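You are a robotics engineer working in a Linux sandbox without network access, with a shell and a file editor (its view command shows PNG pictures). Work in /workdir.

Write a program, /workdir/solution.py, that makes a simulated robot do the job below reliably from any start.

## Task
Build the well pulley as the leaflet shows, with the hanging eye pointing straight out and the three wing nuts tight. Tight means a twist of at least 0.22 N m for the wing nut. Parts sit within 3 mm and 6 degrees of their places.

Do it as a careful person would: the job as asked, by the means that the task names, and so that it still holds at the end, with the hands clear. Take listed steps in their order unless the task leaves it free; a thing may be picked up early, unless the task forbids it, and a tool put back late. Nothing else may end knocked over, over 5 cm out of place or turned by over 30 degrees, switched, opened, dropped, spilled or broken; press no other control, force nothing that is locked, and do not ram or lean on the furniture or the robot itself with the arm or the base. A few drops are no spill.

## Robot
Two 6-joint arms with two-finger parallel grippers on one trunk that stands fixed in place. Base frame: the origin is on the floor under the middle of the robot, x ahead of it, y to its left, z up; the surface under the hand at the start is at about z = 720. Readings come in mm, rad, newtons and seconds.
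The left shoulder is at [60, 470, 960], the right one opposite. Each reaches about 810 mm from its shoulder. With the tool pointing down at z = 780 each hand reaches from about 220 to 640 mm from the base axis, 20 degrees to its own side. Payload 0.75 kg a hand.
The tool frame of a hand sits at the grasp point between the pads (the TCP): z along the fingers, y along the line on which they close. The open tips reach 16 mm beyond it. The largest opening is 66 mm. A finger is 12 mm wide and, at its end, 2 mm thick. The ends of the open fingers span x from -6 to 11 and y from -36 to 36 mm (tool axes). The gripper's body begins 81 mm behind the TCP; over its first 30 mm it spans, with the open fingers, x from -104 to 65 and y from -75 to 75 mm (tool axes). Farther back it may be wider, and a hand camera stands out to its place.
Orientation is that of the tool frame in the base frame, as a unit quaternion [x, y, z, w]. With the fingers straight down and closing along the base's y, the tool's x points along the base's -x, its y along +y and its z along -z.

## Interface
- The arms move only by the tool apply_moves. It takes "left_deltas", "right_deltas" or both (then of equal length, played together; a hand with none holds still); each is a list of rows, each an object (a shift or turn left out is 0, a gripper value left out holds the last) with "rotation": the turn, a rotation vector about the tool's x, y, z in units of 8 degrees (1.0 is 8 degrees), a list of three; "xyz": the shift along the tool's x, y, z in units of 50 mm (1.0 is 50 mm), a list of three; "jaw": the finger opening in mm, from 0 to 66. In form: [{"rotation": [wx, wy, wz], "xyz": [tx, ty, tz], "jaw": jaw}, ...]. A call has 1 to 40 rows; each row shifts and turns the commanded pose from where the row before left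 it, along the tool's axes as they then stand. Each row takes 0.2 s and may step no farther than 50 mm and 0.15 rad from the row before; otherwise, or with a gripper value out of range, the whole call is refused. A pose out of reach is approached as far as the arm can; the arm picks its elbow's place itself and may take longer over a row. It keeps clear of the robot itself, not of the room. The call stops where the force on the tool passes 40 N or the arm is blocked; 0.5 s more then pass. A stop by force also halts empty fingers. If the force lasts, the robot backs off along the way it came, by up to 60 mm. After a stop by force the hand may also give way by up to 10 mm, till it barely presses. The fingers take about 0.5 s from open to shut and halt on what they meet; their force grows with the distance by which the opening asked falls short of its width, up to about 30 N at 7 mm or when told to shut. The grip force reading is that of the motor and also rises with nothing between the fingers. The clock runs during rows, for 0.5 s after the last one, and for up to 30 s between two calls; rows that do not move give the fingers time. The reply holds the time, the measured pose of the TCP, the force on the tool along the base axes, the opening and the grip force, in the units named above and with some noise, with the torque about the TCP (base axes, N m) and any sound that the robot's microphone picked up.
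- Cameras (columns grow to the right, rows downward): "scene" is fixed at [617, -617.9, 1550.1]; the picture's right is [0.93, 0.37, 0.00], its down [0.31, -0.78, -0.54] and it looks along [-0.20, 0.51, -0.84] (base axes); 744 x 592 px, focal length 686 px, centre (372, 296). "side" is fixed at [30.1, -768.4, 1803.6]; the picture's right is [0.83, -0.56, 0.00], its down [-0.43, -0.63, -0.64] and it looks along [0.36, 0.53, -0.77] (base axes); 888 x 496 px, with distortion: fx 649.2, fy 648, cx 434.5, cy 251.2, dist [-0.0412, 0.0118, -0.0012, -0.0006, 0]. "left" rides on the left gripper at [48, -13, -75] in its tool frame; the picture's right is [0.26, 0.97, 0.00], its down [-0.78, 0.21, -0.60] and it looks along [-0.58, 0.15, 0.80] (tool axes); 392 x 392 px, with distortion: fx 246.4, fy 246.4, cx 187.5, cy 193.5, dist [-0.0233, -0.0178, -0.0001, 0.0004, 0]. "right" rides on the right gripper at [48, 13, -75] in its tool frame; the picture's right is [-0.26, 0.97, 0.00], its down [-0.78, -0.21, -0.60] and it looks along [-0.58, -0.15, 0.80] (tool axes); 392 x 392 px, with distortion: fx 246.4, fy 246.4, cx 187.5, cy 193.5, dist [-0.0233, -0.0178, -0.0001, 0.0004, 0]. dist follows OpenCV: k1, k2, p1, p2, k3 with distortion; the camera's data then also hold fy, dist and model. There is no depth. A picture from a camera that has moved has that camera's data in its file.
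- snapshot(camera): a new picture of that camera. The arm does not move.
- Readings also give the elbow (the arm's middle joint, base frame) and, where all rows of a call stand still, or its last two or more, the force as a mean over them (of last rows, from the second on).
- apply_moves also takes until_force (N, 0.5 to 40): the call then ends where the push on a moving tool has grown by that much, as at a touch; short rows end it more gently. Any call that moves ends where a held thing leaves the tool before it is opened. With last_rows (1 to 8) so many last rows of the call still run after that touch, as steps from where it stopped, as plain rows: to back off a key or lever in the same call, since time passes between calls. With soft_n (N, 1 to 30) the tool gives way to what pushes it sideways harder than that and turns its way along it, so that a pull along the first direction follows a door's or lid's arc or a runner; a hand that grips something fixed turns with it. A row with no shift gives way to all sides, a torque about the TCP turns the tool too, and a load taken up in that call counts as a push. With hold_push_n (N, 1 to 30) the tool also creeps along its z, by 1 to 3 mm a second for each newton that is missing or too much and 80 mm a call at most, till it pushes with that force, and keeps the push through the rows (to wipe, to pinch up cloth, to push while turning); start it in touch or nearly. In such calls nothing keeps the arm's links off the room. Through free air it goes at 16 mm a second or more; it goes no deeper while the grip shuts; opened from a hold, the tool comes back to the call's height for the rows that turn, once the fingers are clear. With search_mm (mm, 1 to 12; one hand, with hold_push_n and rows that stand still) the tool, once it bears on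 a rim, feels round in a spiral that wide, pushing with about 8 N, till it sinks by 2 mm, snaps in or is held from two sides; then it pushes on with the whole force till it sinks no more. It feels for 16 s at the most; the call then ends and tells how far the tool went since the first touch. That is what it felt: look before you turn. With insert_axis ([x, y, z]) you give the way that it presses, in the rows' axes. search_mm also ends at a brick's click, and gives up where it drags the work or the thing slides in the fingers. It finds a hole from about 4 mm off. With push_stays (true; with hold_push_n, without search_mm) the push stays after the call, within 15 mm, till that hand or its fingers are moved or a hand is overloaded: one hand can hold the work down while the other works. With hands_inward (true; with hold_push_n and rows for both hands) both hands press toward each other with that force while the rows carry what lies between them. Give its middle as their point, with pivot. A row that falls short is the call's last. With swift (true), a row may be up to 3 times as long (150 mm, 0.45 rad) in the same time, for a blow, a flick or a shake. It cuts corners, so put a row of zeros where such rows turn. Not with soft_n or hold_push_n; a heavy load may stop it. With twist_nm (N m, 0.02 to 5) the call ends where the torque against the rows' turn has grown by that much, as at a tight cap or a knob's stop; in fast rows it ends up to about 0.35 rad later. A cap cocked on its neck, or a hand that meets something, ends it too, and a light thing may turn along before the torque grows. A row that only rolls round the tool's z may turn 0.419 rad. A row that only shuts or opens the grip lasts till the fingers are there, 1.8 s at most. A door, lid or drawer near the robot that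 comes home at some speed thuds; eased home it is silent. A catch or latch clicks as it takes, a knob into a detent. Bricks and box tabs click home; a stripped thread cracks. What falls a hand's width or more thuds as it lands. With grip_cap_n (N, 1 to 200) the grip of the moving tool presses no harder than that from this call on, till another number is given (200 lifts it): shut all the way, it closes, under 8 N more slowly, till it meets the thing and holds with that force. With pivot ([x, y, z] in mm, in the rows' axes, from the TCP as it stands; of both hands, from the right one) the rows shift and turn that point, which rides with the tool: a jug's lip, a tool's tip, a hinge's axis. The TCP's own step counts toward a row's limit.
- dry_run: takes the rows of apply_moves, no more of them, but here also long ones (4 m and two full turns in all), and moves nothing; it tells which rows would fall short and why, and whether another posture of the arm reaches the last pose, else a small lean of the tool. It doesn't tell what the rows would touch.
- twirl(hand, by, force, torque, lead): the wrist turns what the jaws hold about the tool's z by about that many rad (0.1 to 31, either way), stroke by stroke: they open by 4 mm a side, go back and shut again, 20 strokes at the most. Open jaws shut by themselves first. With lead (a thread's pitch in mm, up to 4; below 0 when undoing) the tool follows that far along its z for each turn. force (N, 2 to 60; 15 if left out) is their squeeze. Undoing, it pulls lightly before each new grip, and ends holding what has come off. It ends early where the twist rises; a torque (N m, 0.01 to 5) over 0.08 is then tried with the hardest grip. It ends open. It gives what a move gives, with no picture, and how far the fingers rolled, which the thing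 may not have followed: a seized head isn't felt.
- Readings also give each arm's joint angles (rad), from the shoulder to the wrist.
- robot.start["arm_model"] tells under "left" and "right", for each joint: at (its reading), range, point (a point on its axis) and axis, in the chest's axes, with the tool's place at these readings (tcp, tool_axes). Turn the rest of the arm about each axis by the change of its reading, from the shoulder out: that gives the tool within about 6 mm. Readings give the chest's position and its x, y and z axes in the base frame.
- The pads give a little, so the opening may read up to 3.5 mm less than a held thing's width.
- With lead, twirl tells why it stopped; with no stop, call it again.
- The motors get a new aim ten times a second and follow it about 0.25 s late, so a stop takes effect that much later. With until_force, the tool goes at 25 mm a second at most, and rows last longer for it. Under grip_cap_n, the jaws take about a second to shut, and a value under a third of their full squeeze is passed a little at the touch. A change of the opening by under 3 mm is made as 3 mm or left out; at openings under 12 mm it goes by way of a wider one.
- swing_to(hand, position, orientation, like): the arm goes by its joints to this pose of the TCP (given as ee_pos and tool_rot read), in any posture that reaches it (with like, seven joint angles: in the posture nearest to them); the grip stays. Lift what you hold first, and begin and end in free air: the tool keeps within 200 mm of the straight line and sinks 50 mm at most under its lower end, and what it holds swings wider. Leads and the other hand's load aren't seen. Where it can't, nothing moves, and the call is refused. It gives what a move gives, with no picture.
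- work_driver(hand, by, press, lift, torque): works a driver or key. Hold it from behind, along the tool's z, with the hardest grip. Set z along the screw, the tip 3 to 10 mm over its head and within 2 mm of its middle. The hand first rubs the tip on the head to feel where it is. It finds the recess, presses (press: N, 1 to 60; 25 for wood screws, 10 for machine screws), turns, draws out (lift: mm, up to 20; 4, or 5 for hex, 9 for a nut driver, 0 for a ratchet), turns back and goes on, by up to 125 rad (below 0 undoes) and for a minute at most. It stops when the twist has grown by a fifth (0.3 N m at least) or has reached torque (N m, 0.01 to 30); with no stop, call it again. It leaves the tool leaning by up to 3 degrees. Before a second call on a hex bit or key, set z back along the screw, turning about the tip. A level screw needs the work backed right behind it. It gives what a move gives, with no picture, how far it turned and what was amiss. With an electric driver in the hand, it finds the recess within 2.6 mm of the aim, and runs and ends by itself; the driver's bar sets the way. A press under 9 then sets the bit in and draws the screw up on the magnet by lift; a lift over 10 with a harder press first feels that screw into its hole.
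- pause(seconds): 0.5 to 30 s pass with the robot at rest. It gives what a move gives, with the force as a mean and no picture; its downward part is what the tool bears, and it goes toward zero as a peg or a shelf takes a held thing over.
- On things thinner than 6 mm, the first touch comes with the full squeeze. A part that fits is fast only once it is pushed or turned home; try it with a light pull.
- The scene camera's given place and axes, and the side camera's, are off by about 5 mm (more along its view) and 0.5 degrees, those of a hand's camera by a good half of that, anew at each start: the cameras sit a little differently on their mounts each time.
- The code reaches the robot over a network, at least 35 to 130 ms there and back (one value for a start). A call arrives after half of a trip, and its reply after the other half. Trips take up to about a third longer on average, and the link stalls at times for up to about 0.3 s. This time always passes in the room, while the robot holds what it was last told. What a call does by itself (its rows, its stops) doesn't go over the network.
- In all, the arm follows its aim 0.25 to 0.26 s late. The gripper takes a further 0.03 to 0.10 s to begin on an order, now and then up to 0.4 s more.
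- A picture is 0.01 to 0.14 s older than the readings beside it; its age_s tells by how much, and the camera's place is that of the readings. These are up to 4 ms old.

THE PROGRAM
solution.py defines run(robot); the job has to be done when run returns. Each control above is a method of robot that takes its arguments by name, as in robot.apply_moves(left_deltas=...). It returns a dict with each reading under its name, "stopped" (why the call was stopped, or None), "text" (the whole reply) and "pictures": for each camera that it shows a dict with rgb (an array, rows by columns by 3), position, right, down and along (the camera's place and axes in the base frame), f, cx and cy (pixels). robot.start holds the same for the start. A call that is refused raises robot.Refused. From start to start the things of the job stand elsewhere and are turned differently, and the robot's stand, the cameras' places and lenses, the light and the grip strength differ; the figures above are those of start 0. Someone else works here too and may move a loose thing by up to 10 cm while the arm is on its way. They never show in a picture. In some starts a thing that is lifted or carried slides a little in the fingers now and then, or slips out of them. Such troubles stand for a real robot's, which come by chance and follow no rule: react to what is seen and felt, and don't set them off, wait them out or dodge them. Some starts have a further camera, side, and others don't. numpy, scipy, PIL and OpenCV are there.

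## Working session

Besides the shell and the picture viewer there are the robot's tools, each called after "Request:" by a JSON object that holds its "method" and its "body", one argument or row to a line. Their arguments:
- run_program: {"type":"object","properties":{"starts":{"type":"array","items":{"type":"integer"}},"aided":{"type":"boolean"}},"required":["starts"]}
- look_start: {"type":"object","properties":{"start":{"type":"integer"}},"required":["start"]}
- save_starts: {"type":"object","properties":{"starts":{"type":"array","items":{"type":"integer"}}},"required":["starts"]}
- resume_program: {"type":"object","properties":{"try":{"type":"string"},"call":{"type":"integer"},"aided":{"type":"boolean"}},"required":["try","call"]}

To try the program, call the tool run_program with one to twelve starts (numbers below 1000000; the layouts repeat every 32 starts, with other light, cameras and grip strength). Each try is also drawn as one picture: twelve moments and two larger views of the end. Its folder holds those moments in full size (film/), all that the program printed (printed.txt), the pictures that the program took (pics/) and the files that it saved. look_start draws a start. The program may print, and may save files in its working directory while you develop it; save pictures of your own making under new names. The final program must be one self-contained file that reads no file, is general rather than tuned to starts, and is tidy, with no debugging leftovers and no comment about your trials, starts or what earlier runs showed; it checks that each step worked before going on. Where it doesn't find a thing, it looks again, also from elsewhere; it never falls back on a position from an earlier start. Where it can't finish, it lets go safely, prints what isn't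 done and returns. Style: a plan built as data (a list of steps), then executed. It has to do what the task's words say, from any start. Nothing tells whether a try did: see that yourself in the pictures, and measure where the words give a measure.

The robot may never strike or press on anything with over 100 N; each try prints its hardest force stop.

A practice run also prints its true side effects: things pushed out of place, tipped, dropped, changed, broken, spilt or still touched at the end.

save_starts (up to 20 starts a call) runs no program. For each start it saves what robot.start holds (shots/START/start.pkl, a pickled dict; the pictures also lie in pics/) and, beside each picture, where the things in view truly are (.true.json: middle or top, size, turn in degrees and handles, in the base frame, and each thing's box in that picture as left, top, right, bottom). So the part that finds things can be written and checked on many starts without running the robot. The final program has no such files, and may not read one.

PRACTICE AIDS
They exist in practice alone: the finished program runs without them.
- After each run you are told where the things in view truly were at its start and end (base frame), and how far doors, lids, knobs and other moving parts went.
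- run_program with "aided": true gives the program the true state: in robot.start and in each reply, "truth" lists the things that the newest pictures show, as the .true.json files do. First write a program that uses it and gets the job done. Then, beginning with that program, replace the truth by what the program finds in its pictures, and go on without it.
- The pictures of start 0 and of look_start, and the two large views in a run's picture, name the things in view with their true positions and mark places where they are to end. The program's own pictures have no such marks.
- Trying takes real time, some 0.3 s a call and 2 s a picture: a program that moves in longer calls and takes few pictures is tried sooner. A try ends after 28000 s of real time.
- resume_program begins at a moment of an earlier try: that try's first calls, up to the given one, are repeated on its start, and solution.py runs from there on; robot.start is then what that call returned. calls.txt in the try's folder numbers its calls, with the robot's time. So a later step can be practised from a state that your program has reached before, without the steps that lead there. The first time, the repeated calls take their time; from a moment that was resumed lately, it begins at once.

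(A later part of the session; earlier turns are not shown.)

```bash
cd /workdir; cat src/p7_scout.py src/p8_handling.py
```

```text
KINDS = ["mat", "parts board", "wheel board", "leaflet", "studded strap", "drilled strap", "wheel", "eye", "washer",
         "washer", "bush", "sleeve", "nut", "nut", "nut"]
HOMES = {"mat": KINDS[4:5], "wheel board": KINDS[5:7], "parts board": KINDS[7:]}
# Places from which the left hand surveys the table (the right one mirrors them): x, y, yaw and tilt in degrees.
RASTERS = [[(410, 430, -10, -5), (440, 290, 30, -5), (320, 270, -20, -5), (320, 110, 10, -5), (440, 120, -30, -5),
            (390, 150, -25, 22)],
           [(310, 430, 20, -5), (450, 380, -50, -10), (380, 250, 0, 10), (450, 190, 50, -10), (340, 40, -10, 5),
            (420, 60, 0, 22)]]
WORK_AREA = vec(250, -540), vec(690, 520)
LOW_LEVELS, HIGH_LEVELS = (1, 8, 16), (25, 35, 47)
PLAIN = 0.12        # the merit from which a sighting counts


class Scout(Rig):
    """Moves the hands about the room and finds the things in it."""

    def __init__(self, robot):
        super().__init__(robot, KINDS)
        self.mat, self.parts_board, self.wheel_board, self.leaflet, self.base = self.tracker.things[:5]
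        self.shunned = []

    def all(self, kind):
        return [thing for thing in self.tracker.things if thing.kind == kind]

    def held(self, hand):
        return next((thing for thing in self.tracker.known() if thing.holder is hand), None)

    def assembly(self):
        return [self.base] + [thing for thing in self.tracker.known() if thing.holder is self.base]

    def assembly_support(self):
        """How much of the outline of the studded strap and its parts the last pictures bore out."""
        parts = self.assembly()
        return sum(part.shown * part.support for part in parts) / (1 + sum(part.shown for part in parts))

    def others(self, but):
        """The known things, but for one and what it carries."""
        return [thing for thing in self.tracker.known() if but is None or but not in (thing, thing.holder)]

    def room(self, *without):
        """The known things. Beyond them to both sides, the table is taken to be cluttered."""
        things = [thing for thing in self.tracker.known() if not isinstance(thing.holder, Hand)]
        pairs = [(thing.shape, self.where(thing)) for thing in things if thing not in without]
        for side, board in ((1, self.wheel_board), (-1, self.parts_board)):
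            if board.pose is not None:
                edge = max(side * board.pose.p[1] + 90, *(side * self.where(thing).p[1] for thing in things)) + 110
                pairs.append((SHAPES["clutter"], flat((board.pose.p[0] + 200, side * edge, TABLE), np.pi * (side < 0))))
        return Room(pairs, self.shunned)

    # Moving about

    def go(self, hand, q, jaw=None):
        thing = self.held(hand)
        self.follow(hand, plan_way(hand, self.room(), q, thing and (thing.shape, thing.pose)), jaw)

    def park(self, hand):
        home = vec(0.25 if hand is self.right else -0.25, -0.25, 2.0, 0, 1.35, 0)
        if np.abs(hand.q - home).max() > 0.15:
            self.go(hand, home)

    def travel(self, hand, tool, jaw=None):
        """Takes a hand to a pose, with the other one out of the way."""
        self.park(self.left if hand is self.right else self.right)
        q = hand.solve(tool)
        if not hand.reaches(q):
            raise Trouble(f"the {hand.name} hand cannot reach {tool.p.round()}")
        self.go(hand, q, jaw)

    def rise(self, hand, height):
        """Lifts a hand straight up, and draws it in where the arm would come out straight."""
        goal = hand.tool.shifted(Z * height)
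        for _ in range(12):
            if hand.reaches(hand.solve(goal)):
                break
            goal = goal.shifted(-Z * height / 20 - 2 * level(hand.q[0]))
        self.straight(hand, goal, 6)
        if hand.tool.p[2] < goal.p[2] - 8:
            self.straight(hand, goal, 6)

    # Finding

    def look_at(self, points, distance, but=None, hands=None):
        """Pictures of some points, each from another side; they also correct what is known of the other things."""
        views, sights = [], []
        for point in points:
            hand, tool, sight = plan_look(hands or self.hands.values(), self.room(but), point, distance, sights[-2:])
            if hand is not None:
                self.travel(hand, tool, None if self.held(hand) else 66)
                views.append(self.look(hand, self.others(but)))
                sights.append(sight)
        return views

    def look_over(self, centre, but=None):
        corners = [vec(centre[0] + x, centre[1] + y, TABLE + 10) for x, y in ((-70, -70), (70, -70), (70, 70), (-70, 70), (0, 0))]
        return self.look_at(corners, 215, but)

    def raster(self, number):
        views = []
        for hand, side in ((self.left, 1), (self.right, -1)):
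            for x, y, yaw, tilt in RASTERS[number % len(RASTERS)]:
                self.travel(hand, Pose(vec(x, side * y, 930), hand_axes(side * yaw * DEG, tilt * DEG)), 66)
                views.append(self.view(hand))
        return views

    def search(self, views, low, high, cell, but=None):
        search = Search(views, low, high, cell)
        for thing in self.others(but):
            if thing.kind not in GROUNDS and not isinstance(thing.holder, Hand):
                search.cover(thing.shape, self.where(thing))
        return search

    def find_grounds(self, views):
        """Finds the boards, which calibrate the arms, and then the leaflet and the mat."""
        def accept(thing, sighting, least, doubt):
            if sighting.merit < least:
                raise Trouble(f"the {thing.kind} is not to be seen")
            self.tracker.put(thing, sighting.pose, vec(doubt, doubt, 0.1, 0.001, 0.001, doubt / 180))

        search = Search(views, *WORK_AREA, 4, 60)
        accept(self.parts_board, search.find_ground("parts board", -500, -50), 0.3, 20)
        accept(self.wheel_board, search.find_ground("wheel board", 50, 500), 0.3, 20)
        self.tracker.update(views, [self.parts_board, self.wheel_board], rough=True)
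        if min(self.parts_board.support, self.wheel_board.support) < 0.6:
            raise Trouble("the pictures do not agree on where the boards are")
        accept(self.leaflet, find_leaflet(views), 0.7, 0)
        search = Search(views, *WORK_AREA, 4, 60)
        search.cover(self.leaflet.shape, self.leaflet.pose)
        accept(self.mat, search.find_ground("mat", -200, 200), 0.3, 8)
        for name in ("right", "left"):
            self.tracker.update([view for view in views if view.name == name], [self.mat])
        self.tracker.update(views, [])
        accept(self.leaflet, find_leaflet(views), 0.7, 0)

    def adopt(self, thing, pose, views):
        """Starts to track a thing that has been sighted."""
        spread = vec(1, 1, 1, *[1.2 / thing.shape.radius] * 3)
        if thing.shape.radius < 30 and min(pose.tilt, np.pi - pose.tilt * (thing.kind != "nut")) < 22 * DEG:
            pose = pose.turned(swing(pose.axis, Z * np.sign(pose.axis[2])), pose.out(thing.shape.centre))
            spread[3:5] = 0.015
        if thing is self.base:
            pose = pose @ flat(Z * 0, np.pi * (pose.yaw > 0))
            if self.on_mat(pose):
                pose, spread[2:5] = flat((*pose.p[:2], TABLE + 5), pose.yaw), (0.1, 0.001, 0.001)
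        self.tracker.put(thing, pose, spread, seen_by=min(views, key=lambda view: norm(view.pose.p - pose.p)))

    def on_mat(self, pose):
        ends = self.mat.pose.into(pose.out(np.outer((-PITCH, PITCH), X)))
        return bool(np.all(np.abs(ends[:, :2]) < (132, 75)) and pose.tilt < 3 * DEG and pose.p[2] < TABLE + 8.5)

    def find_parts(self, things, views, low, high, levels=LOW_LEVELS):
        """Searches pictures for those of some things that are missing."""
        search = self.search(views, low, high, 1.5)
        for kind in dict.fromkeys(thing.kind for thing in things):
            missing = [thing for thing in things if thing.kind == kind and thing.pose is None]
            for sighting in search.sightings(kind, 2 * len(missing) + 3, levels) if missing else []:
                if missing and sighting.merit > PLAIN and not overlaps(kind, sighting.pose, search.taken):
                    self.adopt(missing.pop(), sighting.pose, views)
                    search.cover(SHAPES[kind], sighting.pose)

    def survey(self):
        """Finds the mat, the boards, the leaflet and the parts about them."""
        for number in range(3):
            views = self.raster(number)
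            saved = self.tracker.state()
            try:
                self.find_grounds(views)
                break
            except Trouble:
                self.tracker.restore(saved)
                if number == 2:
                    raise
        for home, kinds in HOMES.items():
            centre = self.all(home)[0].pose.p
            near = views + (self.look_over(centre) if home == "parts board" else [])
            self.tracker.update(views, [])
            self.find_parts([thing for thing in self.tracker.things if thing.kind in kinds], near,
                            centre - (165, 165, 0), centre + (165, 165, 0))
        for thing in self.tracker.things:
            if thing.pose is None:
                self.locate(thing)

    def inspect(self, thing):
        """Looks closely where a loose thing is thought to be, and takes its pose anew. False if it isn't there."""
        centre, radius = thing.pose.out(thing.shape.centre), thing.shape.radius
        lowest = thing.pose.out(thing.shape.corners)[:, 2].min() - TABLE
        views = []
        for count in (2, 1):
            views += self.look_at([centre] * (len(views) + count), 130 + radius, thing)[len(views):]
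            if not views:
                break
            search = self.search(views, centre - 23, centre + 23, 0.75 if radius < 30 else 1.5, thing)
            found = search.sightings(thing.kind, 4, [max(lowest + change, 0) for change in (-4, 1)], leaning=True)
            if found and found[0].merit > PLAIN:
                self.adopt(thing, found[0].pose, views)
                self.tracker.update(views, [thing])
                if thing.support > 0.4:
                    return True
        thing.pose = None
        return False

    def locate(self, thing):
        """Makes sure where a loose thing is: where it was last seen, near there or anywhere on the table."""
        last = None if thing.pose is None else thing.pose.p
        if last is not None and self.inspect(thing):
            return
        for number in range(last is None, 3):
            views = self.raster(number) if number else self.look_over(last)
            area = WORK_AREA if number else (last - 165, last + 165)
            for levels in (LOW_LEVELS, HIGH_LEVELS):
                for sighting in self.search(views, *area, 1.5).sightings(thing.kind, 6, levels)[:2]:
                    if sighting.merit > 0.7 * PLAIN:
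                        self.adopt(thing, sighting.pose, views)
                        if self.inspect(thing):
                            return
        raise Trouble(f"the {thing.kind} is nowhere to be seen")


# ------------------------------------------------------------------------------------------------------ handling

SLIDE = vec(3, 0.3, 3, 0.03, 0.25, 0.05)     # how far a held thing may have slid in the fingers


class Handler(Scout):
    """Takes things and sets them down."""

    def lower(self, hand, goal, point, step=2.0, slack=(0.25, 1.0, 0.8 * DEG)):
        """Lowers a point of the tool to its place at goal, till it is there or bears on something.

        Returns how far above its place the point has stayed.
        """
        def height():
            return (hand.tool.out(point) - goal.out(point))[2]

        forces, push = [], 0.0
        for _ in range(80):
            before = height()
            if before < 0.6:
                break
            wanted = min(step, before) + push
            self.follow(hand, [hand.correction(goal.shifted(Z * (before - wanted)), point, slack)], free=False)
            moved = before - height()
            if moved > 0.4 * min(step, before):
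                forces.append(hand.force[2])
                if not push:
                    hand.learn(hand.sent, moved)
                push = 0.5 * push if moved < step else 0.0
            elif push > 12 or (push > 1 and hand.force[2] > max(np.median(forces or [4]), 2) + 4):
                break
            else:
                push += 1.6
        return height()

    def reach_for(self, hand, thing, tool, opening, depth, sink=0.0):
        """Brings the open fingers from above to a pose that tool() gives anew after each picture of a thing.

        Depth is how far the thing stands up between the fingers; they may sink a little more to meet the ground.
        """
        def above(height):
            goal = tool()
            return goal.shifted(unit(Z - goal.R[:, 1] * goal.R[2, 1]) * height)

        def watch():
            self.look(hand)
            if (self.assembly_support() if thing.holder else thing.support if thing.shown else 1) < 0.33:
                raise Trouble(f"the {thing.kind} is not where it was seen")

        self.travel(hand, above(max(depth, 10) + 22), opening)
        watch()
        self.straight(hand, above(depth + 5), 8)
        watch()
        self.settle(hand, above(depth + 4), PAD, (0.8, 2), 3)
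        if self.lower(hand, above(0), PAD, 3.0) > 3:
            self.shunned.append(tool())
            raise Trouble(f"the fingers met something on their way to the {thing.kind}")
        self.settle(hand, above(0), PAD, (0.9, 1.2), 3, free=False)
        if sink:
            self.lower(hand, above(-sink), PAD, 1.5)
        self.look(hand)

    def take(self, thing, plan, lift=45):
        hand, grip = plan.hand, plan.grip
        thing.pose = thing.origin = thing.pose @ plan.like

        def tool():
            return (thing.pose @ grip.tool).shifted(Z * plan.rise)

        depth = thing.pose.out(thing.shape.corners)[:, 2].max() - tool().out(Z * 16)[2]
        self.reach_for(hand, thing, tool, grip.openings[1], depth, min(plan.rise, 1.2))
        self.set_jaw(hand, 0)
        if abs(hand.width + 1 - grip.width) > 3.5:
            self.shunned.append(tool())
            width = hand.width
            self.set_jaw(hand, grip.openings[1])
            raise Trouble(f"the fingers shut to {width} mm on the {thing.kind}")
        held = hand.tool.inv() @ thing.pose
        middle = held.out(grip.tool.out(PAD))
        held = held.turned(swing(held.R @ grip.tool.R[:, 1], Y), middle).shifted(-Y * middle[1])
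        self.tracker.put(thing, held, (0.7, 0.4, 0.7, 0.015, 0.04, 0.015), hand)
        hand.gripped = hand.width
        hand.unsettle()
        self.rise(hand, lift)
        self.check_hold(hand, thing)

    def still_holds(self, hand):
        return hand.width > max(hand.gripped - 5, 2)

    def check_hold(self, hand, thing):
        """Looks at a held thing, which may have slid in the fingers or out of them."""
        if not self.still_holds(hand):
            raise Trouble(f"the {thing.kind} has slipped out of the fingers")
        self.tracker.doubt(thing, (0.3, 0.05, 0.3, 0.003, 0.015, 0.003))
        if thing is not self.base:
            self.tracker.doubt(self.base, (0.4, 0.4, 0, 0, 0, 0.003))
        view, before, fits = self.view(hand), self.tracker.state(), []
        for slid in (0, 1, 2.5):
            self.tracker.restore(before)
            self.tracker.doubt(thing, SLIDE * slid)
            self.tracker.update([view])
            fits.append((thing.support - 0.04 * slid, self.tracker.state()))
            if thing.support > 0.8:
                break
        self.tracker.restore(max(fits, key=lambda fit: fit[0])[1])
        if thing.support < 0.33:
            raise Trouble(f"the {thing.kind} has turned in the fingers")

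    def held_grip(self, hand, thing):
        return Grip(thing.pose.inv(), hand.gripped + 1)

    def let_go(self, hand, thing):
        self.tracker.put(thing, self.where(thing), (1.5, 1.5, 1, 0.02, 0.02, 0.03))
        self.set_jaw(hand, min(hand.gripped + 1 + SPARE, 66))
        hand.unsettle()

    def set_down(self, hand, thing, goals, lift=40):
        leave = plan_leaving(hand, self.room(), self.held_grip(hand, thing), goals)
        if leave is None:
            raise Trouble(f"the hand finds no place for the {thing.kind} as it holds it")

        def tool(height):
            return goals.poses[leave.index].shifted(Z * height) @ thing.pose.inv()

        self.travel(hand, tool(lift))
        self.check_hold(hand, thing)
        self.straight(hand, tool(8), 6)
        self.settle(hand, tool(7), thing.pose.out(thing.shape.centre), (2, 2), 2)
        self.lower(hand, tool(-2), thing.pose.out(thing.shape.centre))
        self.let_go(hand, thing)
        self.rise(hand, 45)

    def plan(self, thing, goals, limit=12.0):
        return plan_transfer(self.hands.values(), self.room(thing), thing.kind, thing.pose, goals, limit)

    def spots_for(self, thing):
        """Some free places on the mat and the boards."""
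        grounds = [(ground.shape, ground.pose) for ground in (self.mat, self.parts_board, self.wheel_board)]
        spots = free_spots(self.room(thing), grounds, max(thing.shape.radius, 24))
        return spots[::1 + len(spots) // 45]

    def put_away(self, hand, thing):
        """Sets a held thing down on a free place, or else where it came from."""
        tilts = {0: 0, 90: 1.5, 117: 2} if thing.kind == "nut" else {0: 0, 90: 0} if thing.shape.radius < 30 else {0: 0}
        back = Goals(thing.origin @ likes(thing.kind), np.zeros(len(likes(thing.kind).p)), 6)
        for goals in (goals_at(self.spots_for(thing), thing.kind, tilts), back):
            if plan_leaving(hand, self.room(), self.held_grip(hand, thing), goals):
                return self.set_down(hand, thing, goals)
        place = thing.origin.out(thing.shape.centre) - self.where(thing).out(thing.shape.centre)
        goal = hand.tool.shifted(place)
        self.travel(hand, goal.shifted(Z * 45))
        self.lower(hand, goal, PAD, 3.0)
        self.let_go(hand, thing)

    def recover(self):
        """Brings both hands into free air, empty."""
        for hand in self.hands.values():
            thing = self.held(hand)
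            if thing and not self.still_holds(hand):
                self.drop(thing)
            elif not thing and hand.grip_force > 5:
                self.set_jaw(hand, min(hand.width + SPARE, 66))
            if hand.tool.p[2] < TABLE + 100:
                self.rise(hand, max(TABLE + 110 - hand.tool.p[2], 30))
            if self.held(hand):
                self.put_away(hand, thing)

    def drop(self, thing):
        """Takes a thing to have fallen straight down."""
        pose = self.where(thing)
        fall = pose.out(thing.shape.corners)[:, 2].min() - self.room(thing).height(pose.out(thing.shape.centre))
        self.tracker.put(thing, pose.shifted(-Z * fall), (5, 5, 5, 0.3, 0.3, 0.3))
```

```bash
cd /workdir; cat src/p9a_building.py src/p9b_screwing.py src/p9c_plan.py
```

```text
# ------------------------------------------------------------------------------------------------------ building

@dataclass(frozen=True)
class Seat:
    """Where a part belongs, in the studded strap's axes: along it, and over its foot."""
    kind: str
    along: float
    height: float

    def pose(self, height=None, yaw=0.0):
        return flat((self.along, 0, self.height if height is None else height), yaw)

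    @property
    def reached(self):
        """The height to which the part slips by itself; a nut stops where its thread bears."""
        return STUD_TOP - 4 if self.kind == "nut" else self.height


LOW_WASHER, BUSH, WHEEL, HIGH_WASHER = Seat("washer", 0, 4), Seat("bush", 0, 8), Seat("wheel", 0, 8), Seat("washer", 0, 35)
SLEEVE, EYE, TOP_STRAP = Seat("sleeve", -PITCH, 4), Seat("eye", PITCH, 4), Seat("drilled strap", 0, 39)
NUTS = [Seat("nut", along, 43) for along in (PITCH, 0, -PITCH)]
SEATED = vec(0.4, 0.4, 0.4, 0.01, 0.01, 0.03)     # the doubt about a part on a stud
HOPS = [level(2.4 * i) * radius for i, radius in enumerate((0, 0, 0.7, 0.7, 0.7, 1.3, 1.3, 1.3, 1.3, 2, 2, 2, 2))]


class Stacker(Handler):
    """Puts the parts on the studs."""

    def __init__(self, robot):
        super().__init__(robot)
        self.seated = {}

    def stud(self, seat, height=STUD_TOP):
        return self.base.pose.out(seat.pose(height).p)

    def nearer_hand(self, point):
        return min(self.hands.values(), key=lambda hand: norm(point - hand.shoulder))

    # The studded strap

    def building_costs(self, poses):
        """How awkward it is to build with the studded strap at each of some poses; infinite where it has no room."""
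        studs = np.array([seat.pose(STUD_TOP).p for seat in NUTS]) @ poses.R.transpose(0, 2, 1) + poses.p[:, None]
        left, right = (least_tilts(hand, studs) / DEG for hand in self.hands.values())
        pulley = np.vstack([self.base.shape.cloud[::5]] + [seat.pose().out(SHAPES[seat.kind].cloud[::5]) for seat in (WHEEL, EYE)])
        points = pulley @ poses.R.transpose(0, 2, 1) + poses.p[:, None]
        free = np.all([(points[..., 2] - self.room(self.base).height(points + level(a) * 8)).min(1) > -1.5
                       for a in np.arange(4) * np.pi / 2], 0)
        turned = np.abs(np.arctan2(poses.R[:, 0, 0], -poses.R[:, 1, 0])) / DEG
        return np.where(free, np.minimum(left, right).max(1) + 0.3 * right.max(1) + 0.2 * left[:, 1] + 0.1 * turned, np.inf)

    def lay_out(self):
        """Sees that the studded strap lies flat on the mat, where both hands reach its studs."""
        places = [flat((x, y, 5), turn * DEG) for x in range(-48, 49, 8) for y in range(-58, 11, 17) for turn in range(-18, 19, 6)]
        places = stack([place for place in places if np.all(np.abs(place.out(np.outer((-PITCH, PITCH), X))[:, :2]) < (125, 60))])
        for _ in range(3):
            self.locate(self.base)
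            poses = self.mat.pose @ places
            costs = self.building_costs(poses)
            if self.on_mat(self.base.pose) and self.building_costs(self.base.pose[None])[0] <= costs.min() + 8:
                return
            goals = Goals(poses, (costs - costs.min()) / 4, 1.5)
            plan = self.plan(self.base, goals)
            if plan is None:
                raise Trouble("no grip takes the studded strap to the mat")
            self.take(self.base, plan, 20)
            self.set_down(plan.hand, self.base, goals, 20)
        raise Trouble("the studded strap does not stay where it is laid")

    # Bringing a part to its stud

    def seat_goals(self, seat):
        spins = {"eye": SPINS[:1], "drilled strap": SPINS[::12]}.get(seat.kind, SPINS)
        fall = {"washer": 8, "bush": 32, "sleeve": 34, "nut": 0}.get(seat.kind, 3)
        poses = self.base.pose @ seat.pose(seat.reached) @ spins
        return Goals(poses, np.zeros(len(spins.p)), fall)

    def rearrange(self, thing, seat):
        """Moves a part to a free place from which it is easier to fit, upright if one grip can do that."""
        spots = self.spots_for(thing)
        reach = np.min([(least_tilts(hand, spots) ** 2 + least_tilts(hand, self.stud(seat)) ** 2) for hand in self.hands.values()], 0)
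        upright = {0: 0, 12: 0.5, -12: 0.5, 24: 1.5, -24: 1.5} if thing.kind == "nut" else {0: 0}
        lying = {"nut": {90: 0, 117: 1}, "bush": {90: 0}, "sleeve": {90: 0}}.get(thing.kind)
        options = []
        for tilts, handicap in ((upright, 0), (lying, 3.5)) if lying else ((upright, 0),):
            goals = goals_at(spots, thing.kind, tilts)
            homeward = unit((self.right.shoulder - goals.poses.p) * (1, 1, 0))
            # A lying part is easiest to stand up with its top toward the shoulder.
            facing = 2 * (1 - (goals.poses.axis * homeward).sum(1)) * (tilts is lying)
            goals.costs += np.repeat(2 * reach, len(goals.costs) // max(len(spots), 1)) + facing + handicap
            plan = self.plan(thing, goals, min([16.0] + [plan.cost for plan, _ in options]))
            options += [(plan, goals)] if plan else []
        if not options:
            raise Trouble(f"no grip takes the {thing.kind} from where it lies")
        plan, goals = options[-1]
        self.take(thing, plan)
        self.set_down(plan.hand, thing, goals)

    def fetch(self, seat):
        """Takes a loose part so that it can go on to its stud; returns the hand and the part."""
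        loose = [thing for thing in self.all(seat.kind) if thing.holder is None]
        thing = min(loose, key=lambda each: each.tries + (4 if each.pose is None else each.pose.tilt / 4))
        thing.tries += 1
        for _ in range(4):
            self.locate(thing)
            plan = self.plan(thing, self.seat_goals(seat), 3.5 if seat.kind == "nut" and thing.pose.tilt > 0.5 else 7.0)
            if plan:
                self.take(thing, plan)
                return plan.hand, thing
            self.rearrange(thing, seat)
        raise Trouble(f"no grip takes the {thing.kind} to its stud")

    def put_on(self, hand, thing, seat):
        """Lowers a held part over its stud, and lets it go at its seat or as near to it as the hand can come."""
        leave = plan_leaving(hand, self.room(), self.held_grip(hand, thing), self.seat_goals(seat))
        if leave is None:
            raise Trouble(f"the hand cannot bring the {thing.kind} to its stud as it holds it")

        def tool(height):
            goal = self.seat_goals(seat).poses[leave.index]
            return Pose(self.stud(seat, height), goal.R) @ thing.pose.inv()

        def foot():
            return self.base.pose.into(self.where(thing).p)[2]

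        def watch():
            self.check_hold(hand, thing)
            if self.assembly_support() < 0.33:
                raise Trouble("the studded strap is not where it was seen")

        def enter(gate, hops):
            for aside in hops:
                watch()
                self.settle(hand, tool(gate + 2.5).shifted(aside), thing.pose.p, (0.55, 1.2), 7)
                self.lower(hand, tool(gate - 6).shifted(aside), thing.pose.p, 2.5, slack)
                watch()
                if foot() < gate - 2.4:
                    return True
                self.rise(hand, 6)
            return False

        slack = (0.25, 1.0, (0.3 if seat is TOP_STRAP else 0.8) * DEG)
        self.travel(hand, tool(STUD_TOP + 22))
        watch()
        self.straight(hand, tool(STUD_TOP + 8), 6)
        if not enter(STUD_TOP, HOPS):
            raise Trouble(f"the {thing.kind} does not go on to its stud")
        if seat is WHEEL:
            self.lower(hand, tool(HIGH_WASHER.height + 5), thing.pose.p, 3.5, slack)
            enter(HIGH_WASHER.height, HOPS[1:5])
        if seat.kind != "nut":
            self.lower(hand, tool(seat.height + leave.rise), thing.pose.p, 3.5, slack)
        height, yaw = foot(), (self.base.pose.inv() @ self.where(thing)).yaw
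        self.let_go(hand, thing)
        self.tracker.put(thing, seat.pose(seat.reached, yaw), SEATED, self.base)
        self.seated[seat] = thing
        self.rise(hand, STUD_TOP + 28 - height)

    # Checking and correcting what is on the studs

    def look_again(self):
        """Makes sure where the studded strap is, with what is on it."""
        if self.base.pose is not None:
            views = self.look_at([self.base.pose.p + Z * 25] * 2, 210, self.base)
            before, fits = self.tracker.state(), []
            for doubt in (2, 6, 12):
                self.tracker.restore(before)
                self.tracker.doubt(self.base, (doubt, doubt, 0, 0, 0, doubt / 70))
                self.tracker.update(views, self.assembly())
                fits.append((self.assembly_support(), self.tracker.state()))
            support, state = max(fits, key=lambda fit: fit[0])
            self.tracker.restore(state)
            if support > 0.5:
                return
        if self.mat.pose is not None:
            self.locate(self.base)

    def measure(self, seat, hand=None):
        """Finds how high on its stud a part is and how it is turned, in a picture from a hand or in two new ones.

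        False if the pictures do not show it there.
        """
        def evidence(height, yaw):
            edges = [edges_in(view, thing.shape, self.base.pose @ seat.pose(height, yaw), others) for view, others in scenes]
            found = sum(view.edge_support(each.pixels, each.normals) @ each.weights for view, each in zip(views, edges))
            return found / (40 + sum(each.weights.sum() for each in edges))

        thing = self.seated[seat]
        self.tracker.doubt(self.base, (1.5, 1.5, 0, 0, 0, 0.015))
        point = self.where(thing).out(thing.shape.centre)
        views = [self.look(hand, self.others(thing))] if hand else self.look_at([point] * 2, 130 + thing.shape.radius, thing)
        scenes = [(view, self.tracker.hiders(view, thing)) for view in views]
        height = expected = float(np.clip(thing.pose.p[2], seat.height, seat.reached))
        covered = TOP_STRAP in self.seated and seat.height < TOP_STRAP.height
        heights = [seat.height] if covered else [expected, *np.arange(seat.height, STUD_TOP + 1.5)]
        yaw, turns = thing.pose.yaw, {"eye": range(-90, 91, 2), "wheel": range(-45, 45, 4), "nut": range(-90, 90, 5)}.get(seat.kind)
        for _ in range(2 if turns else 1):
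            yaw += DEG * max(turns or [0], key=lambda turn: evidence(height, yaw + turn * DEG))
            height = max(heights, key=lambda each: evidence(each, yaw) * (1.25 if each == expected else 1))
        self.tracker.put(thing, seat.pose(height, yaw), SEATED, self.base)
        self.tracker.update(views, [thing])
        return thing.support > 0.36

    def press_home(self, seat):
        """Presses a part down its stud with the fingertips."""
        thing, hand = self.seated[seat], self.nearer_hand(self.stud(seat))
        length = thing.shape.corners[:, 2].max()
        top = max(thing.pose.p[2] + length, STUD_TOP) + 12
        tool = upright_tool(hand, self.stud(seat, top), self.base.pose.yaw, vec(3, 0, 16), 0)
        self.travel(hand, tool, 22 if seat is WHEEL else 11)
        self.look(hand)
        for aside in HOPS[1:5]:
            goal = Pose(self.stud(seat, seat.height + length - 1) + aside - tool.R @ vec(3, 0, 16), tool.R)
            if self.lower(hand, goal, Z * 16, 3.0) < 2.5:
                break
        self.rise(hand, top + 15 - seat.height - length)

    def fit(self, seat):
        """Puts a part on its stud, and sees that it has gone down to its seat."""
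        hand = None
        if seat not in self.seated:
            hand, thing = self.fetch(seat)
            self.put_on(hand, thing, seat)
        thing, highest = self.seated[seat], seat.reached + 2.2
        if hand and self.measure(seat, hand) and thing.pose.p[2] < highest:
            return
        for _ in range(3):
            if not self.measure(seat):
                break
            if thing.pose.p[2] < highest:
                return
            self.press_home(seat)
        del self.seated[seat]
        self.tracker.put(thing, self.where(thing), (2, 2, 2, 0.1, 0.1, 0.1))
        raise Trouble(f"the {thing.kind} is not seen on its seat")

    def aim_eye(self):
        """Turns the eye straight out, by closing the fingers on its ring where that should be."""
        eye = self.seated[EYE]
        for pinches in range(12):
            if not self.measure(EYE):
                raise Trouble("the eye is not seen on its seat")
            if abs(eye.pose.yaw) < min(1.5 + 1.2 * pinches, 4) * DEG:
                return
            yaw = eye.pose.yaw - np.clip(eye.pose.yaw, -9 * DEG, 9 * DEG)
            hand = self.nearer_hand(self.stud(EYE))

            def tool():
                ring = self.base.pose @ EYE.pose(yaw=yaw)
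                return upright_tool(hand, ring.out(vec(EYE_REACH, 0, 17.5)), ring.yaw, PAD, 0)

            self.reach_for(hand, eye, tool, 66, 30)
            self.set_jaw(hand, 41)
            self.set_jaw(hand, 60)
            self.rise(hand, 50)
            eye.pose = EYE.pose(eye.pose.p[2], yaw)
        raise Trouble("the eye does not stay straight")


# ----------------------------------------------------------------------------------------------------- screwing

THREAD = 1.25 / (2 * np.pi)     # mm for each rad
STROKE_END, LAG = 1.95, 0.78    # the wrist's roll at the end of a stroke, and how far the wings then trail the fingers
SPANNER, CLEAR = 23, 54         # openings at which the fingers drive the wings, and pass round them
TIGHT, ENOUGH = 0.44, 0.35      # N m as read, which is the 0.22 asked for, the wrist's friction and a margin


class Builder(Stacker):
    """Runs the wing nuts down and tightens them."""

    def __init__(self, robot):
        super().__init__(robot)
        self.twists = {}

    def roll(self, hand, to, jaw, pace=0.4, **options):
        """Sets the fingers and rolls the wrist alone. False if the roll is stopped."""
        rows, aim = [{"jaw": float(jaw)}], hand.aim
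        for angle in np.linspace(aim[5], to, int(abs(to - aim[5]) / pace) + 2)[1:]:
            rows += hand.rows_for([np.r_[aim[:5], angle]])
        hand.way[5] = np.sign(to - aim[5])
        try:
            self.send(hand, rows[:40], **options)
        except Trouble:
            return False
        return True

    def watch_nut(self, hand, seat, moved=1.0):
        nut = self.seated[seat]
        self.tracker.doubt(nut, (0.05, 0.05, 0.1, 0.001, 0.001, 0.15))
        self.tracker.doubt(self.base, vec(0.5, 0.5, 0, 0, 0, 0.008) * moved)
        self.look(hand)
        if self.assembly_support() < 0.33:
            raise Trouble("the pulley is not where it was seen")

    def run_down(self, hand, seat):
        """Drives a nut round with the fingers beside its wings, half a turn a stroke, till it meets the strap."""
        nut, point = self.seated[seat], Z * 12

        def tool(yaw, roll):
            return upright_tool(hand, self.stud(seat, 58), yaw, point, roll)

        self.reach_for(hand, nut, lambda: tool(self.where(nut).yaw, -1.2), CLEAR, 18)
        for _ in range(22):
            near = nut.pose.p[2] < seat.height + 1.7
            wings = hand.q[5] - wrap(self.where(nut).yaw - hand.tool.yaw, np.pi)
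            free = self.roll(hand, STROKE_END, SPANNER, 0.12 if near else 0.4, twist_nm=0.1)
            turned = max(hand.q[5] - LAG - wings, 0)
            nut.pose = nut.pose.turned(rot(-Z * turned)).shifted(-Z * THREAD * turned)
            self.roll(hand, STROKE_END - np.pi - LAG if free else hand.q[5] - LAG, CLEAR)
            self.watch_nut(hand, seat, 1 if free else 6)
            if not free and nut.pose.p[2] < seat.height + 2:
                return self.rise(hand, 25)
            self.settle(hand, tool(hand.tool.yaw if free else self.where(nut).yaw, hand.q[5] if free else -1.2), point, (1.2, 1.5), 3)
        raise Trouble("the nut does not run down")

    def wrench(self, hand, seat):
        """Grips a nut by its hub, presses the pulley on the mat, and turns against the wings. Returns the twist."""
        nut = self.seated[seat]

        def tool():
            halfway = upright_tool(hand, self.stud(seat, seat.height + 9.3), self.where(nut).yaw - 0.65, PAD, 0)
            return halfway.turned(rot(Z * 0.35), self.stud(seat))

        def strain(goal):
            """Adds a step toward a pose to what the arm strives for already."""
            self.send(hand, hand.rows_for([hand.aim + hand.solve(goal) - hand.solve(hand.tool)]) + [{}] * 2)

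        self.reach_for(hand, nut, tool, 27, 16)
        self.set_jaw(hand, 0)
        if not 12 < hand.width < 22:
            raise Trouble(f"the fingers shut to {hand.width} mm on the nut's hub")
        start, twists = hand.tool, [0.0, 0.0]
        for _ in range(7):
            strain(hand.tool.shifted(-Z * 3))
            if hand.force[2] > 17 or hand.tool.p[2] < start.p[2] - 2.5:
                break
        # Where the twist rises no more, the pulley is turning on the mat.
        while len(twists) < 34 and np.mean(twists[-2:]) < TIGHT and not 0.3 < np.mean(twists[-2:]) < np.mean(twists[-7:-4] or [0]):
            strain(hand.tool.turned(rot(-Z * (0.06 if twists[-1] < 0.3 else 0.04)), self.stud(seat)))
            twists.append(-hand.torque @ hand.tool.axis)
        nut.pose = nut.pose.turned(rot(Z * min(rotvec(hand.tool.R @ start.R.T)[2] + 0.35, 0)))
        hand.way[:] = 0
        self.send(hand, hand.rows_for([hand.q + hand.lead(hand.q, hand.way)]))
        self.set_jaw(hand, 30)
        self.rise(hand, 40)
        self.watch_nut(hand, seat, 6)
        return np.convolve(twists, (0.5, 0.5)).max()

    def tighten(self, seat):
        hand, nut = self.nearer_hand(self.stud(seat)), self.seated[seat]
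        self.run_down(hand, seat)
        self.twists[seat] = self.wrench(hand, seat)
        if self.twists[seat] < ENOUGH:
            raise Trouble(f"the nut took only {self.twists[seat]:.2f} N m")
        if not any(self.measure(seat, each) and nut.pose.p[2] < seat.height + 2.2 for each in (hand, None)):
            raise Trouble("the nut is not seen down on the strap")

    def check_pulley(self):
        """Looks at the whole pulley and measures each part against its seat."""
        self.look_at([self.stud(seat, 25) for seat in NUTS], 170)
        for seat, thing in self.seated.items():
            turned = max(thing.pose.tilt, abs(thing.pose.yaw) * (seat is EYE))
            if norm(thing.pose.p - seat.pose().p) > 3 or turned > 6 * DEG:
                raise Trouble(f"the {seat.kind} is {norm(thing.pose.p - seat.pose().p):.1f} mm and {turned / DEG:.0f} degrees off")

    def withdraw(self):
        for hand in self.hands.values():
            self.park(hand)


# ------------------------------------------------------------------------------------------------------ the plan

@dataclass(frozen=True)
class Step:
    """One step of the job: its aim, and the builder's methods that reach and check it, with their arguments."""
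    aim: str
    methods: tuple
    arguments: tuple = ()

    def do(self, builder):
        for method in self.methods:
            getattr(builder, method)(*self.arguments)


PLAN = [
    Step("find the kit", ("survey",)),
    Step("lay the studded strap on the mat", ("lay_out",)),
    Step("put a washer on the middle stud", ("fit",), (LOW_WASHER,)),
    Step("put the bush on the middle stud", ("fit",), (BUSH,)),
    Step("put the wheel on the bush", ("fit",), (WHEEL,)),
    Step("put the second washer on the middle stud", ("fit",), (HIGH_WASHER,)),
    Step("put the sleeve on one end stud", ("fit",), (SLEEVE,)),
    Step("put the eye on the other end stud", ("fit",), (EYE,)),
    Step("put the drilled strap on the studs", ("fit",), (TOP_STRAP,)),
    Step("point the eye straight out", ("aim_eye",)),
    Step("tighten a wing nut over the eye", ("fit", "tighten"), (NUTS[0],)),
    Step("tighten a wing nut over the wheel", ("fit", "tighten"), (NUTS[1],)),
    Step("tighten a wing nut over the sleeve", ("fit", "tighten"), (NUTS[2],)),
    Step("check the pulley", ("check_pulley",)),
]
TRIES = 7


def succeeds(action, robot):
    """Runs an action; says what went wrong, if anything did."""
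    try:
        action()
    except (Trouble, robot.Refused) as trouble:
        print(f"  {trouble}")
        return False
    return True


def carry_out(step, builder, robot):
    for attempt in range(TRIES):
        if succeeds(lambda: (attempt and builder.look_again(), step.do(builder)), robot):
            return True
        any(succeeds(builder.recover, robot) for _ in range(3))
    return False


def run(robot):
    builder = Builder(robot)
    left = list(PLAN)
    while left and carry_out(left[0], builder, robot):
        print(f"Done: {left.pop(0).aim}.")
    any(succeeds(builder.withdraw, robot) for _ in range(3))
    if left:
        print("Not done: " + "; ".join(step.aim for step in left) + ".")
```

```bash
cd /workdir; cat dev/harness.py dev/rv.py dev/mk.sh dev/offline.py dev/sub.py exp/full.py exp/strip.py
```

```text
# development harness: imported by the throw-away solution.py
import pickle,os,time,sys,io
import core
from core import *
np.set_printoptions(precision=1,suppress=True,linewidth=200)
KIND={'rubber work mat':('mat',2),'small parts board':('parts board',12),'wheel board':('wheel board',9),'studded strap':('studded strap',28),'drilled strap':('drilled strap',2),'nylon washer':('washer',2),'brass bush':('bush',13),'spacer sleeve':('sleeve',18),'pulley wheel':('wheel',13),'hanging eye':('eye',0),'wing nut':('nut',10),'leaflet':('leaflet',0)}
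class Spy:
    """counts calls and logs replies"""
    def __init__(s,robot,n=0):
        s.r=robot;s.start=robot.start;s.Refused=robot.Refused;s.n=n;s.log=[]
    def __getattr__(s,k):
        f=getattr(s.r,k)
        def g(**kw):
            r=f(**kw);s.n+=1
            s.log.append((s.n,k,kw,{a:b for a,b in r.items() if a not in('pictures','text')}))
            if any(w in r['text'] for w in('heard','sound','microphone')) and LOG: log('   SOUND',s.n,r['text'][-120:].replace('\n',' '))
            if 'truth' in r: s.truth=r['truth']
            return r
        return g
class P(pickle.Pickler):
    def persistent_id(s,o):
        for k,v in SHAPES.items():
            if o is v: return k
        if isinstance(o,Spy): return '@robot'
class U(pickle.Unpickler):
    robot=None
    def persistent_load(s,k): return s.robot if k=='@robot' else SHAPES[k]
def save(rig,name,*extra):
    with open(f'cp_{name}.pkl','wb') as f: P(f).dump((rig.robot.n,rig,extra))
    print('checkpoint',name,'call',rig.robot.n)
def load(path,robot=None):
    u=U(open(path,'rb'));u.robot=Spy(robot) if robot else None
    n,rig,extra=u.load()
    if robot: rig.robot.n=n
    return (rig,*extra)
def truth_things(robot):
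    seen={}
    return [t for t in robot.start['truth'] if t['name'] in KIND]
def from_truth(robot,cls=None):
    robot=Spy(robot);T=truth_things(robot)
    rig=(cls or Rig)(robot,[KIND[t['name']][0] for t in T])
    for th,t in zip(rig.tracker.things,T):
        if t['tilt']>1: continue
        p=vec(*t['centre']);p[2]=t['foot_top_z'][0] if t['tilt']==0 else p[2]-KIND[t['name']][1]
        if th.kind=='leaflet': p=p-rot(Z*t['yaw']*DEG)@Y*96.5
        rig.tracker.put(th,flat(p,t['yaw']*DEG),(1,1,.1,.001,.001,.01) if t['tilt']==0 else (1,1,1,.02,.02,.02))
    return rig
def kind(rig,k): return [t for t in rig.tracker.things if t.kind==k]
def overlay(v,pairs,z=2,roi=None,mask=False):
    im=cv2.resize(v.rgb,None,fx=z,fy=z,interpolation=cv2.INTER_CUBIC)
    if mask: im[cv2.resize(v.free,im.shape[1::-1],interpolation=0)==0,2]=120
    for i,(sh,p) in enumerate(pairs):
        e=edges_in(v,sh,p,[x for j,x in enumerate(pairs) if j!=i])
        for x,y in np.rint((e.pixels+.5)*z-.5).astype(int): im[y:y+1,x:x+2]=(0,255,0)
    if roi is not None:
        c,h=roi;u=np.clip(np.rint(v.pixels(np.array(c,float))*z).astype(int),h,np.array(im.shape[1::-1])-h);im=im[u[1]-h:u[1]+h,u[0]-h:u[0]+h]
    return im
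def tile(ims,n,f='/workdir/tmp/a.png'):
    h=max(i.shape[0] for i in ims);w=max(i.shape[1] for i in ims)
    W=np.zeros((h*((len(ims)+n-1)//n),w*n,3),np.uint8)
    for i,im in enumerate(ims): W[i//n*h:i//n*h+im.shape[0],i%n*w:i%n*w+im.shape[1]]=im
    cv2.imwrite(f,W[...,::-1])
SHOTS=[]
def shot(rig,hand,things=None,fit=True):
    v=rig.look(hand,things) if fit else rig.view(hand)
    pairs=[(t.kind,rig.where(t)) for t in rig.tracker.known()]
    v._ridges=None;del v.colour
    SHOTS.append((v,pairs,hand.tool))
    return v
def dump(rig):
    pickle.dump((SHOTS,rig.robot.log),open('shots.pkl','wb'))
def tr(rig,name): return [(t['centre'],t['yaw'],t['tilt']) for t in rig.robot.truth if name in t['name']]
def joint_move(rig,hand,goal,**kw):
    q=hand.solve(goal);assert hand.reaches(q),q
    n=np.abs((q-hand.q)*vec(550,550,400,200,200,150)).max()/28
    rig.follow(hand,[hand.q+(q-hand.q)*s for s in eased(n)],**kw)

import copy,builtins,traceback
LOG=None
def log(*a):
    LOG.write(' '.join(str(x) for x in a).replace('np.float64','')+'\n');LOG.flush()
def near_truth(rig,thing):
    T=[t for t in getattr(rig.robot,'truth',None) or [] if KIND.get(t['name'],[0])[0]==thing.kind]
    if not T or thing.pose is None: return ''
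    c=rig.where(thing).out(thing.shape.centre);t=min(T,key=lambda t:norm(vec(*t['centre'])-c))
    return 'TRUE%s y%.0f t%s'%(np.array(t['centre']).astype(int),t['yaw'],t['tilt'])
def desc(rig,t):
    if t.pose is None: return t.kind+' None'
    p=rig.where(t);return '%s %s y%.0f t%.0f s%.2f %s'%(t.kind,p.out(t.shape.centre).round().astype(int),p.yaw/DEG,p.tilt/DEG,t.support,near_truth(rig,t))
def rel(rig,t,seat):
    p=rig.base.pose.inv()@rig.where(t);return '%s y%.0f t%.1f s%.2f'%(p.p-X*seat.along,p.yaw/DEG,p.tilt/DEG,t.support)
class Dev(Builder):
    def L(s,*a): log('[%d|%d]'%(s.robot.n,len(SHOTS)),*a)
    def view(s,hand):
        v=Builder.view(s,hand);w=copy.copy(v);w._ridges=w.colour=w.rgb=w.free=None
        SHOTS.append([w,[(t.kind,s.where(t)) for t in s.tracker.known()],hand.tool,s.robot.n]);s.last_view=v;return v
    def reshot(s,hand):
        SHOTS[-1][0].pose=s.last_view.pose;SHOTS[-1][1:3]=[(t.kind,s.where(t)) for t in s.tracker.known()],hand.tool
    def look(s,hand,things=None):
        v=Builder.look(s,hand,things);s.reshot(hand);return v
    def check_hold(s,hand,thing):
        p=thing.pose
        try: Builder.check_hold(s,hand,thing)
        finally:
            if thing.holder is hand:
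                s.tracker.aim(s.last_view);s.reshot(hand);c=thing.shape.centre;d=norm(p.out(c)-thing.pose.out(c));a=between(p.axis,thing.pose.axis)/DEG
                if d>1.5 or a>4 or thing.support<.55: s.L('  hold moved %.1f mm %.0f deg s%.2f w%.1f'%(d,a,thing.support,hand.width))
    def survey(s):
        Builder.survey(s)
        for t in s.tracker.things[4:]: s.L('  ',desc(s,t))
    def inspect(s,thing):
        r=Builder.inspect(s,thing);s.L(' inspect',desc(s,thing));return r
    def look_over(s,*a):
        s.L(' look_over');return Builder.look_over(s,*a)
    def raster(s,n):
        s.L(' raster',n);return Builder.raster(s,n)
    def plan(s,thing,goals,limit=12.):
        t0=time.process_time();p=Builder.plan(s,thing,goals,limit)
        s.L(' plan',len(goals.costs),'%.1fs'%(time.process_time()-t0),p and '%s cost %.2f w%d tilt %.0f rise %.1f'%(p.hand.name,p.cost,p.grip.width,between((thing.pose@p.like@p.grip.tool).axis,-Z)/DEG,p.rise));return p
    def take(s,thing,plan,*a):
        Builder.take(s,thing,plan,*a);s.L(' took w%.1f'%plan.hand.width,desc(s,thing))
    def let_go(s,hand,thing):
        s.L(' let go',desc(s,thing),'F%.0f handtilt %.0f'%(hand.force[2],between(hand.tool.axis,-Z)/DEG));Builder.let_go(s,hand,thing)
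    def put_on(s,hand,thing,seat):
        s.putting=thing,seat
        try: Builder.put_on(s,hand,thing,seat)
        finally: s.putting=None
    putting=None
    def lower(s,hand,*a):
        r=Builder.lower(s,hand,*a)
        if s.putting: s.L('  lowered left %.1f F%.0f'%(r,hand.force[2]),rel(s,*s.putting))
        elif r>1.5: s.L('  lowered left %.1f F%.0f'%(r,hand.force[2]))
        return r
    def measure(s,seat,hand=None):
        r=Builder.measure(s,seat,hand);t=s.seated[seat];s.L(' measure',bool(hand),rel(s,t,seat),near_truth(s,t));s.reshot(hand or s.right);return r
    def press_home(s,seat): s.L(' PRESS');Builder.press_home(s,seat)
    def roll(s,hand,to,jaw,*a,**k):
        r=Builder.roll(s,hand,to,jaw,*a,**k)
        if jaw==SPANNER or not r: s.rolled='q5 %.2f T%.2f w%.1f %s'%(hand.q[5],-hand.torque@hand.tool.axis,hand.width,s.reply['stopped'] or '')
        if not r: s.L('  roll',jaw,s.rolled)
        return r
    rolled=''
    def watch_nut(s,hand,seat,*a):
        try: Builder.watch_nut(s,hand,seat,*a)
        finally: t=s.seated[seat];s.L('  nut',rel(s,t,seat),near_truth(s,t),s.rolled[:22],'base y%.0f'%(s.base.pose.yaw/DEG));s.rolled=''
    def wrench(s,hand,seat):
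        n=len(s.robot.log)
        try: return Builder.wrench(s,hand,seat)
        finally:
            h=hand.name;R=[r for _,k,_,r in s.robot.log[n:] if k=='apply_moves' and r[h+'_finger_force']>5]
            s.L('  wrench tilt %.0f'%(between(hand.tool.axis,-Z)/DEG),' '.join('%.0f/%.2f/%.0f/%.0f'%(r[h+'_joint angles'][-1]/DEG,-vec(*r[h+'_wrist_torque'])@hand.read(r).axis,r[h+'_ft_force'][2],r[h+'_grip_width']) for r in R))
    def recover(s):
        s.L(' recover');Builder.recover(s)
def dev_run(robot,plan=None,cls=None,rig=None):
    """the program's own run, with a logging builder"""
    global LOG
    LOG=open('log.txt','w');spy=rig.robot if rig else Spy(robot);made=[];troubles=[]
    def make(r):
        made.append(rig or (cls or Dev)(r));return made[0]
    def say(t):
        made[0].L(('TROUBLE'+t if t[0]==' ' else t),'t%.0f cpu%.0f'%(made[0].reply.get('time',0),time.process_time()))
        if t[0]==' ': troubles.append('%d:%s'%(spy.n,t.strip()[:70]))
        if t[:3]=='Not': troubles.append(t[:60])
    core.Builder,core.print=make,say
    if plan: core.PLAN=plan
    try: core.run(spy)
    except Exception:
        log(traceback.format_exc());troubles.append(traceback.format_exc()[-500:])
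    finally:
        dump(made[0]);print('calls',spy.n,'cpu %.0f'%time.process_time(),troubles[:12],{s.along:round(float(t),2) for s,t in made[0].twists.items()})
def truth_now(rig,*names):
    return [(t['name'].split()[-1],t['centre'],t['yaw'],t['tilt']) for t in rig.robot.truth if any(n in t['name'] for n in names)]
import sys;sys.path[:0]=['/workdir/tmp','/workdir/dev']
from harness import *
import glob
def rundir(n,s): return '/workdir/runs/%03d_start%d'%(n,s)
def shots(d):
    S,log=pickle.load(open(d+'/shots.pkl','rb'));F=sorted((f for f in glob.glob(d+'/pics/*.png') if '/000_' not in f),key=lambda f:int(f.split('/')[-1].split('_')[0]))
    for s,f in zip(S[len(S)-len(F):] if len(F)<len(S) else S,F[-len(S):]): s.append(f)
    return S,log
def picture(d,S):
    v=S[0];v.rgb=cv2.imread(S[4])[...,::-1].copy();v.free=np.ones(v.rgb.shape[:2],np.uint8);return v
def crop(d,S,z=2,half=None,kind=None,pairs=True,pt=vec(2,0,20)):
    v=picture(d,S);c=S[2].out(pt)
    if kind: c=min((p.out(SHAPES[k].centre) for k,p in S[1] if k==kind),key=lambda p:norm(v.pixels(p)-190)+1000*(v.pose.into(p)[2]<0))
    return overlay(v,[(SHAPES[k],p) for k,p in S[1]] if pairs else [],z,(c,half) if half else None)
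def show(items,z=2,n=4,half=None,**k):
    "items: (run, start, [shot numbers as in the log]) ..."
    ims=[]
    for r,s,idx in items:
        d=rundir(r,s);S=shots(d)[0]
        ims+=[crop(d,S[i-1],z,half,**k) for i in idx]
    tile(ims,n)
def calls(r,s,a,b,h='right'):
    for n,k,kw,x in shots(rundir(r,s))[1]:
        if a<=n<=b and k=='apply_moves':
            m=[key for key in kw if 'deltas' in key][0];h=m.split('_')[0]
            print(n,h[0],len(kw[m]),x[h+'_ee_pos'],'F',x[h+'_ft_force'],'w',x[h+'_grip_width'],np.round(x[h+'_joint angles'],2)[[0,1,3,4,5,6]].tolist(),(x['stopped'] or '')[:50])
#!/bin/bash
# mk.sh experiment.py : builds a throw-away solution.py that imports the core from a build folder
cd /workdir
B=tmp/b$(date +%s); mkdir -p $B
cat src/p*.py > $B/core.py; cp dev/harness.py $B/
cp $B/core.py tmp/core.py
( echo "import sys; sys.path.insert(0,'/workdir/$B')"; echo "from harness import *"; cat $1 ) > solution.py
python3 -c "import ast;ast.parse(open('solution.py').read())" && python3 solution.py
import sys;sys.path[:0]=['/workdir/tmp','/workdir/dev']
from harness import *
import glob
class Fake:
    Refused=RuntimeError
    def __init__(s,start): s.start=start
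def raw(s,n='019'):
    return pickle.load(open(glob.glob(f'/workdir/runs/{n}_start{s}/raw.pkl')[0],'rb'))
def feed(rig,r):
    tag,name,pic,joints,jaws=r
    for n,h in rig.hands.items(): rig._note_joints(h,joints[n])
    v=View(name,pic,joints,jaws);rig.tracker.mask_fingers(v);return v
STARTS=[2,3,9,28,20,12,6,17,5,7]
import glob
def sub(f,a,b,n=1):
    f=glob.glob(f'/workdir/src/{f}*')[0] if '/' not in f else f
    s=open(f).read();assert s.count(a)>=1,(f,a);assert n==0 or s.count(a)==1,('many',f,a);open(f,'w').write(s.replace(a,b))
def cut(f,a,b,new):
    "replace from the start of a up to the start of b"
    f=glob.glob(f'/workdir/src/{f}*')[0] if '/' not in f else f
    s=open(f).read();i=s.index(a);j=s.index(b,i+1) if b else len(s);open(f,'w').write(s[:i]+new+s[j:])
def run(robot): dev_run(robot)

class D2(Dev):
    def wrench(s,hand,seat):
        core.TIGHT=1.5 if seat is NUTS[1] and os.getcwd().endswith('start21') else .44
        return Dev.wrench(s,hand,seat)
def run(robot): dev_run(robot,cls=D2)
```

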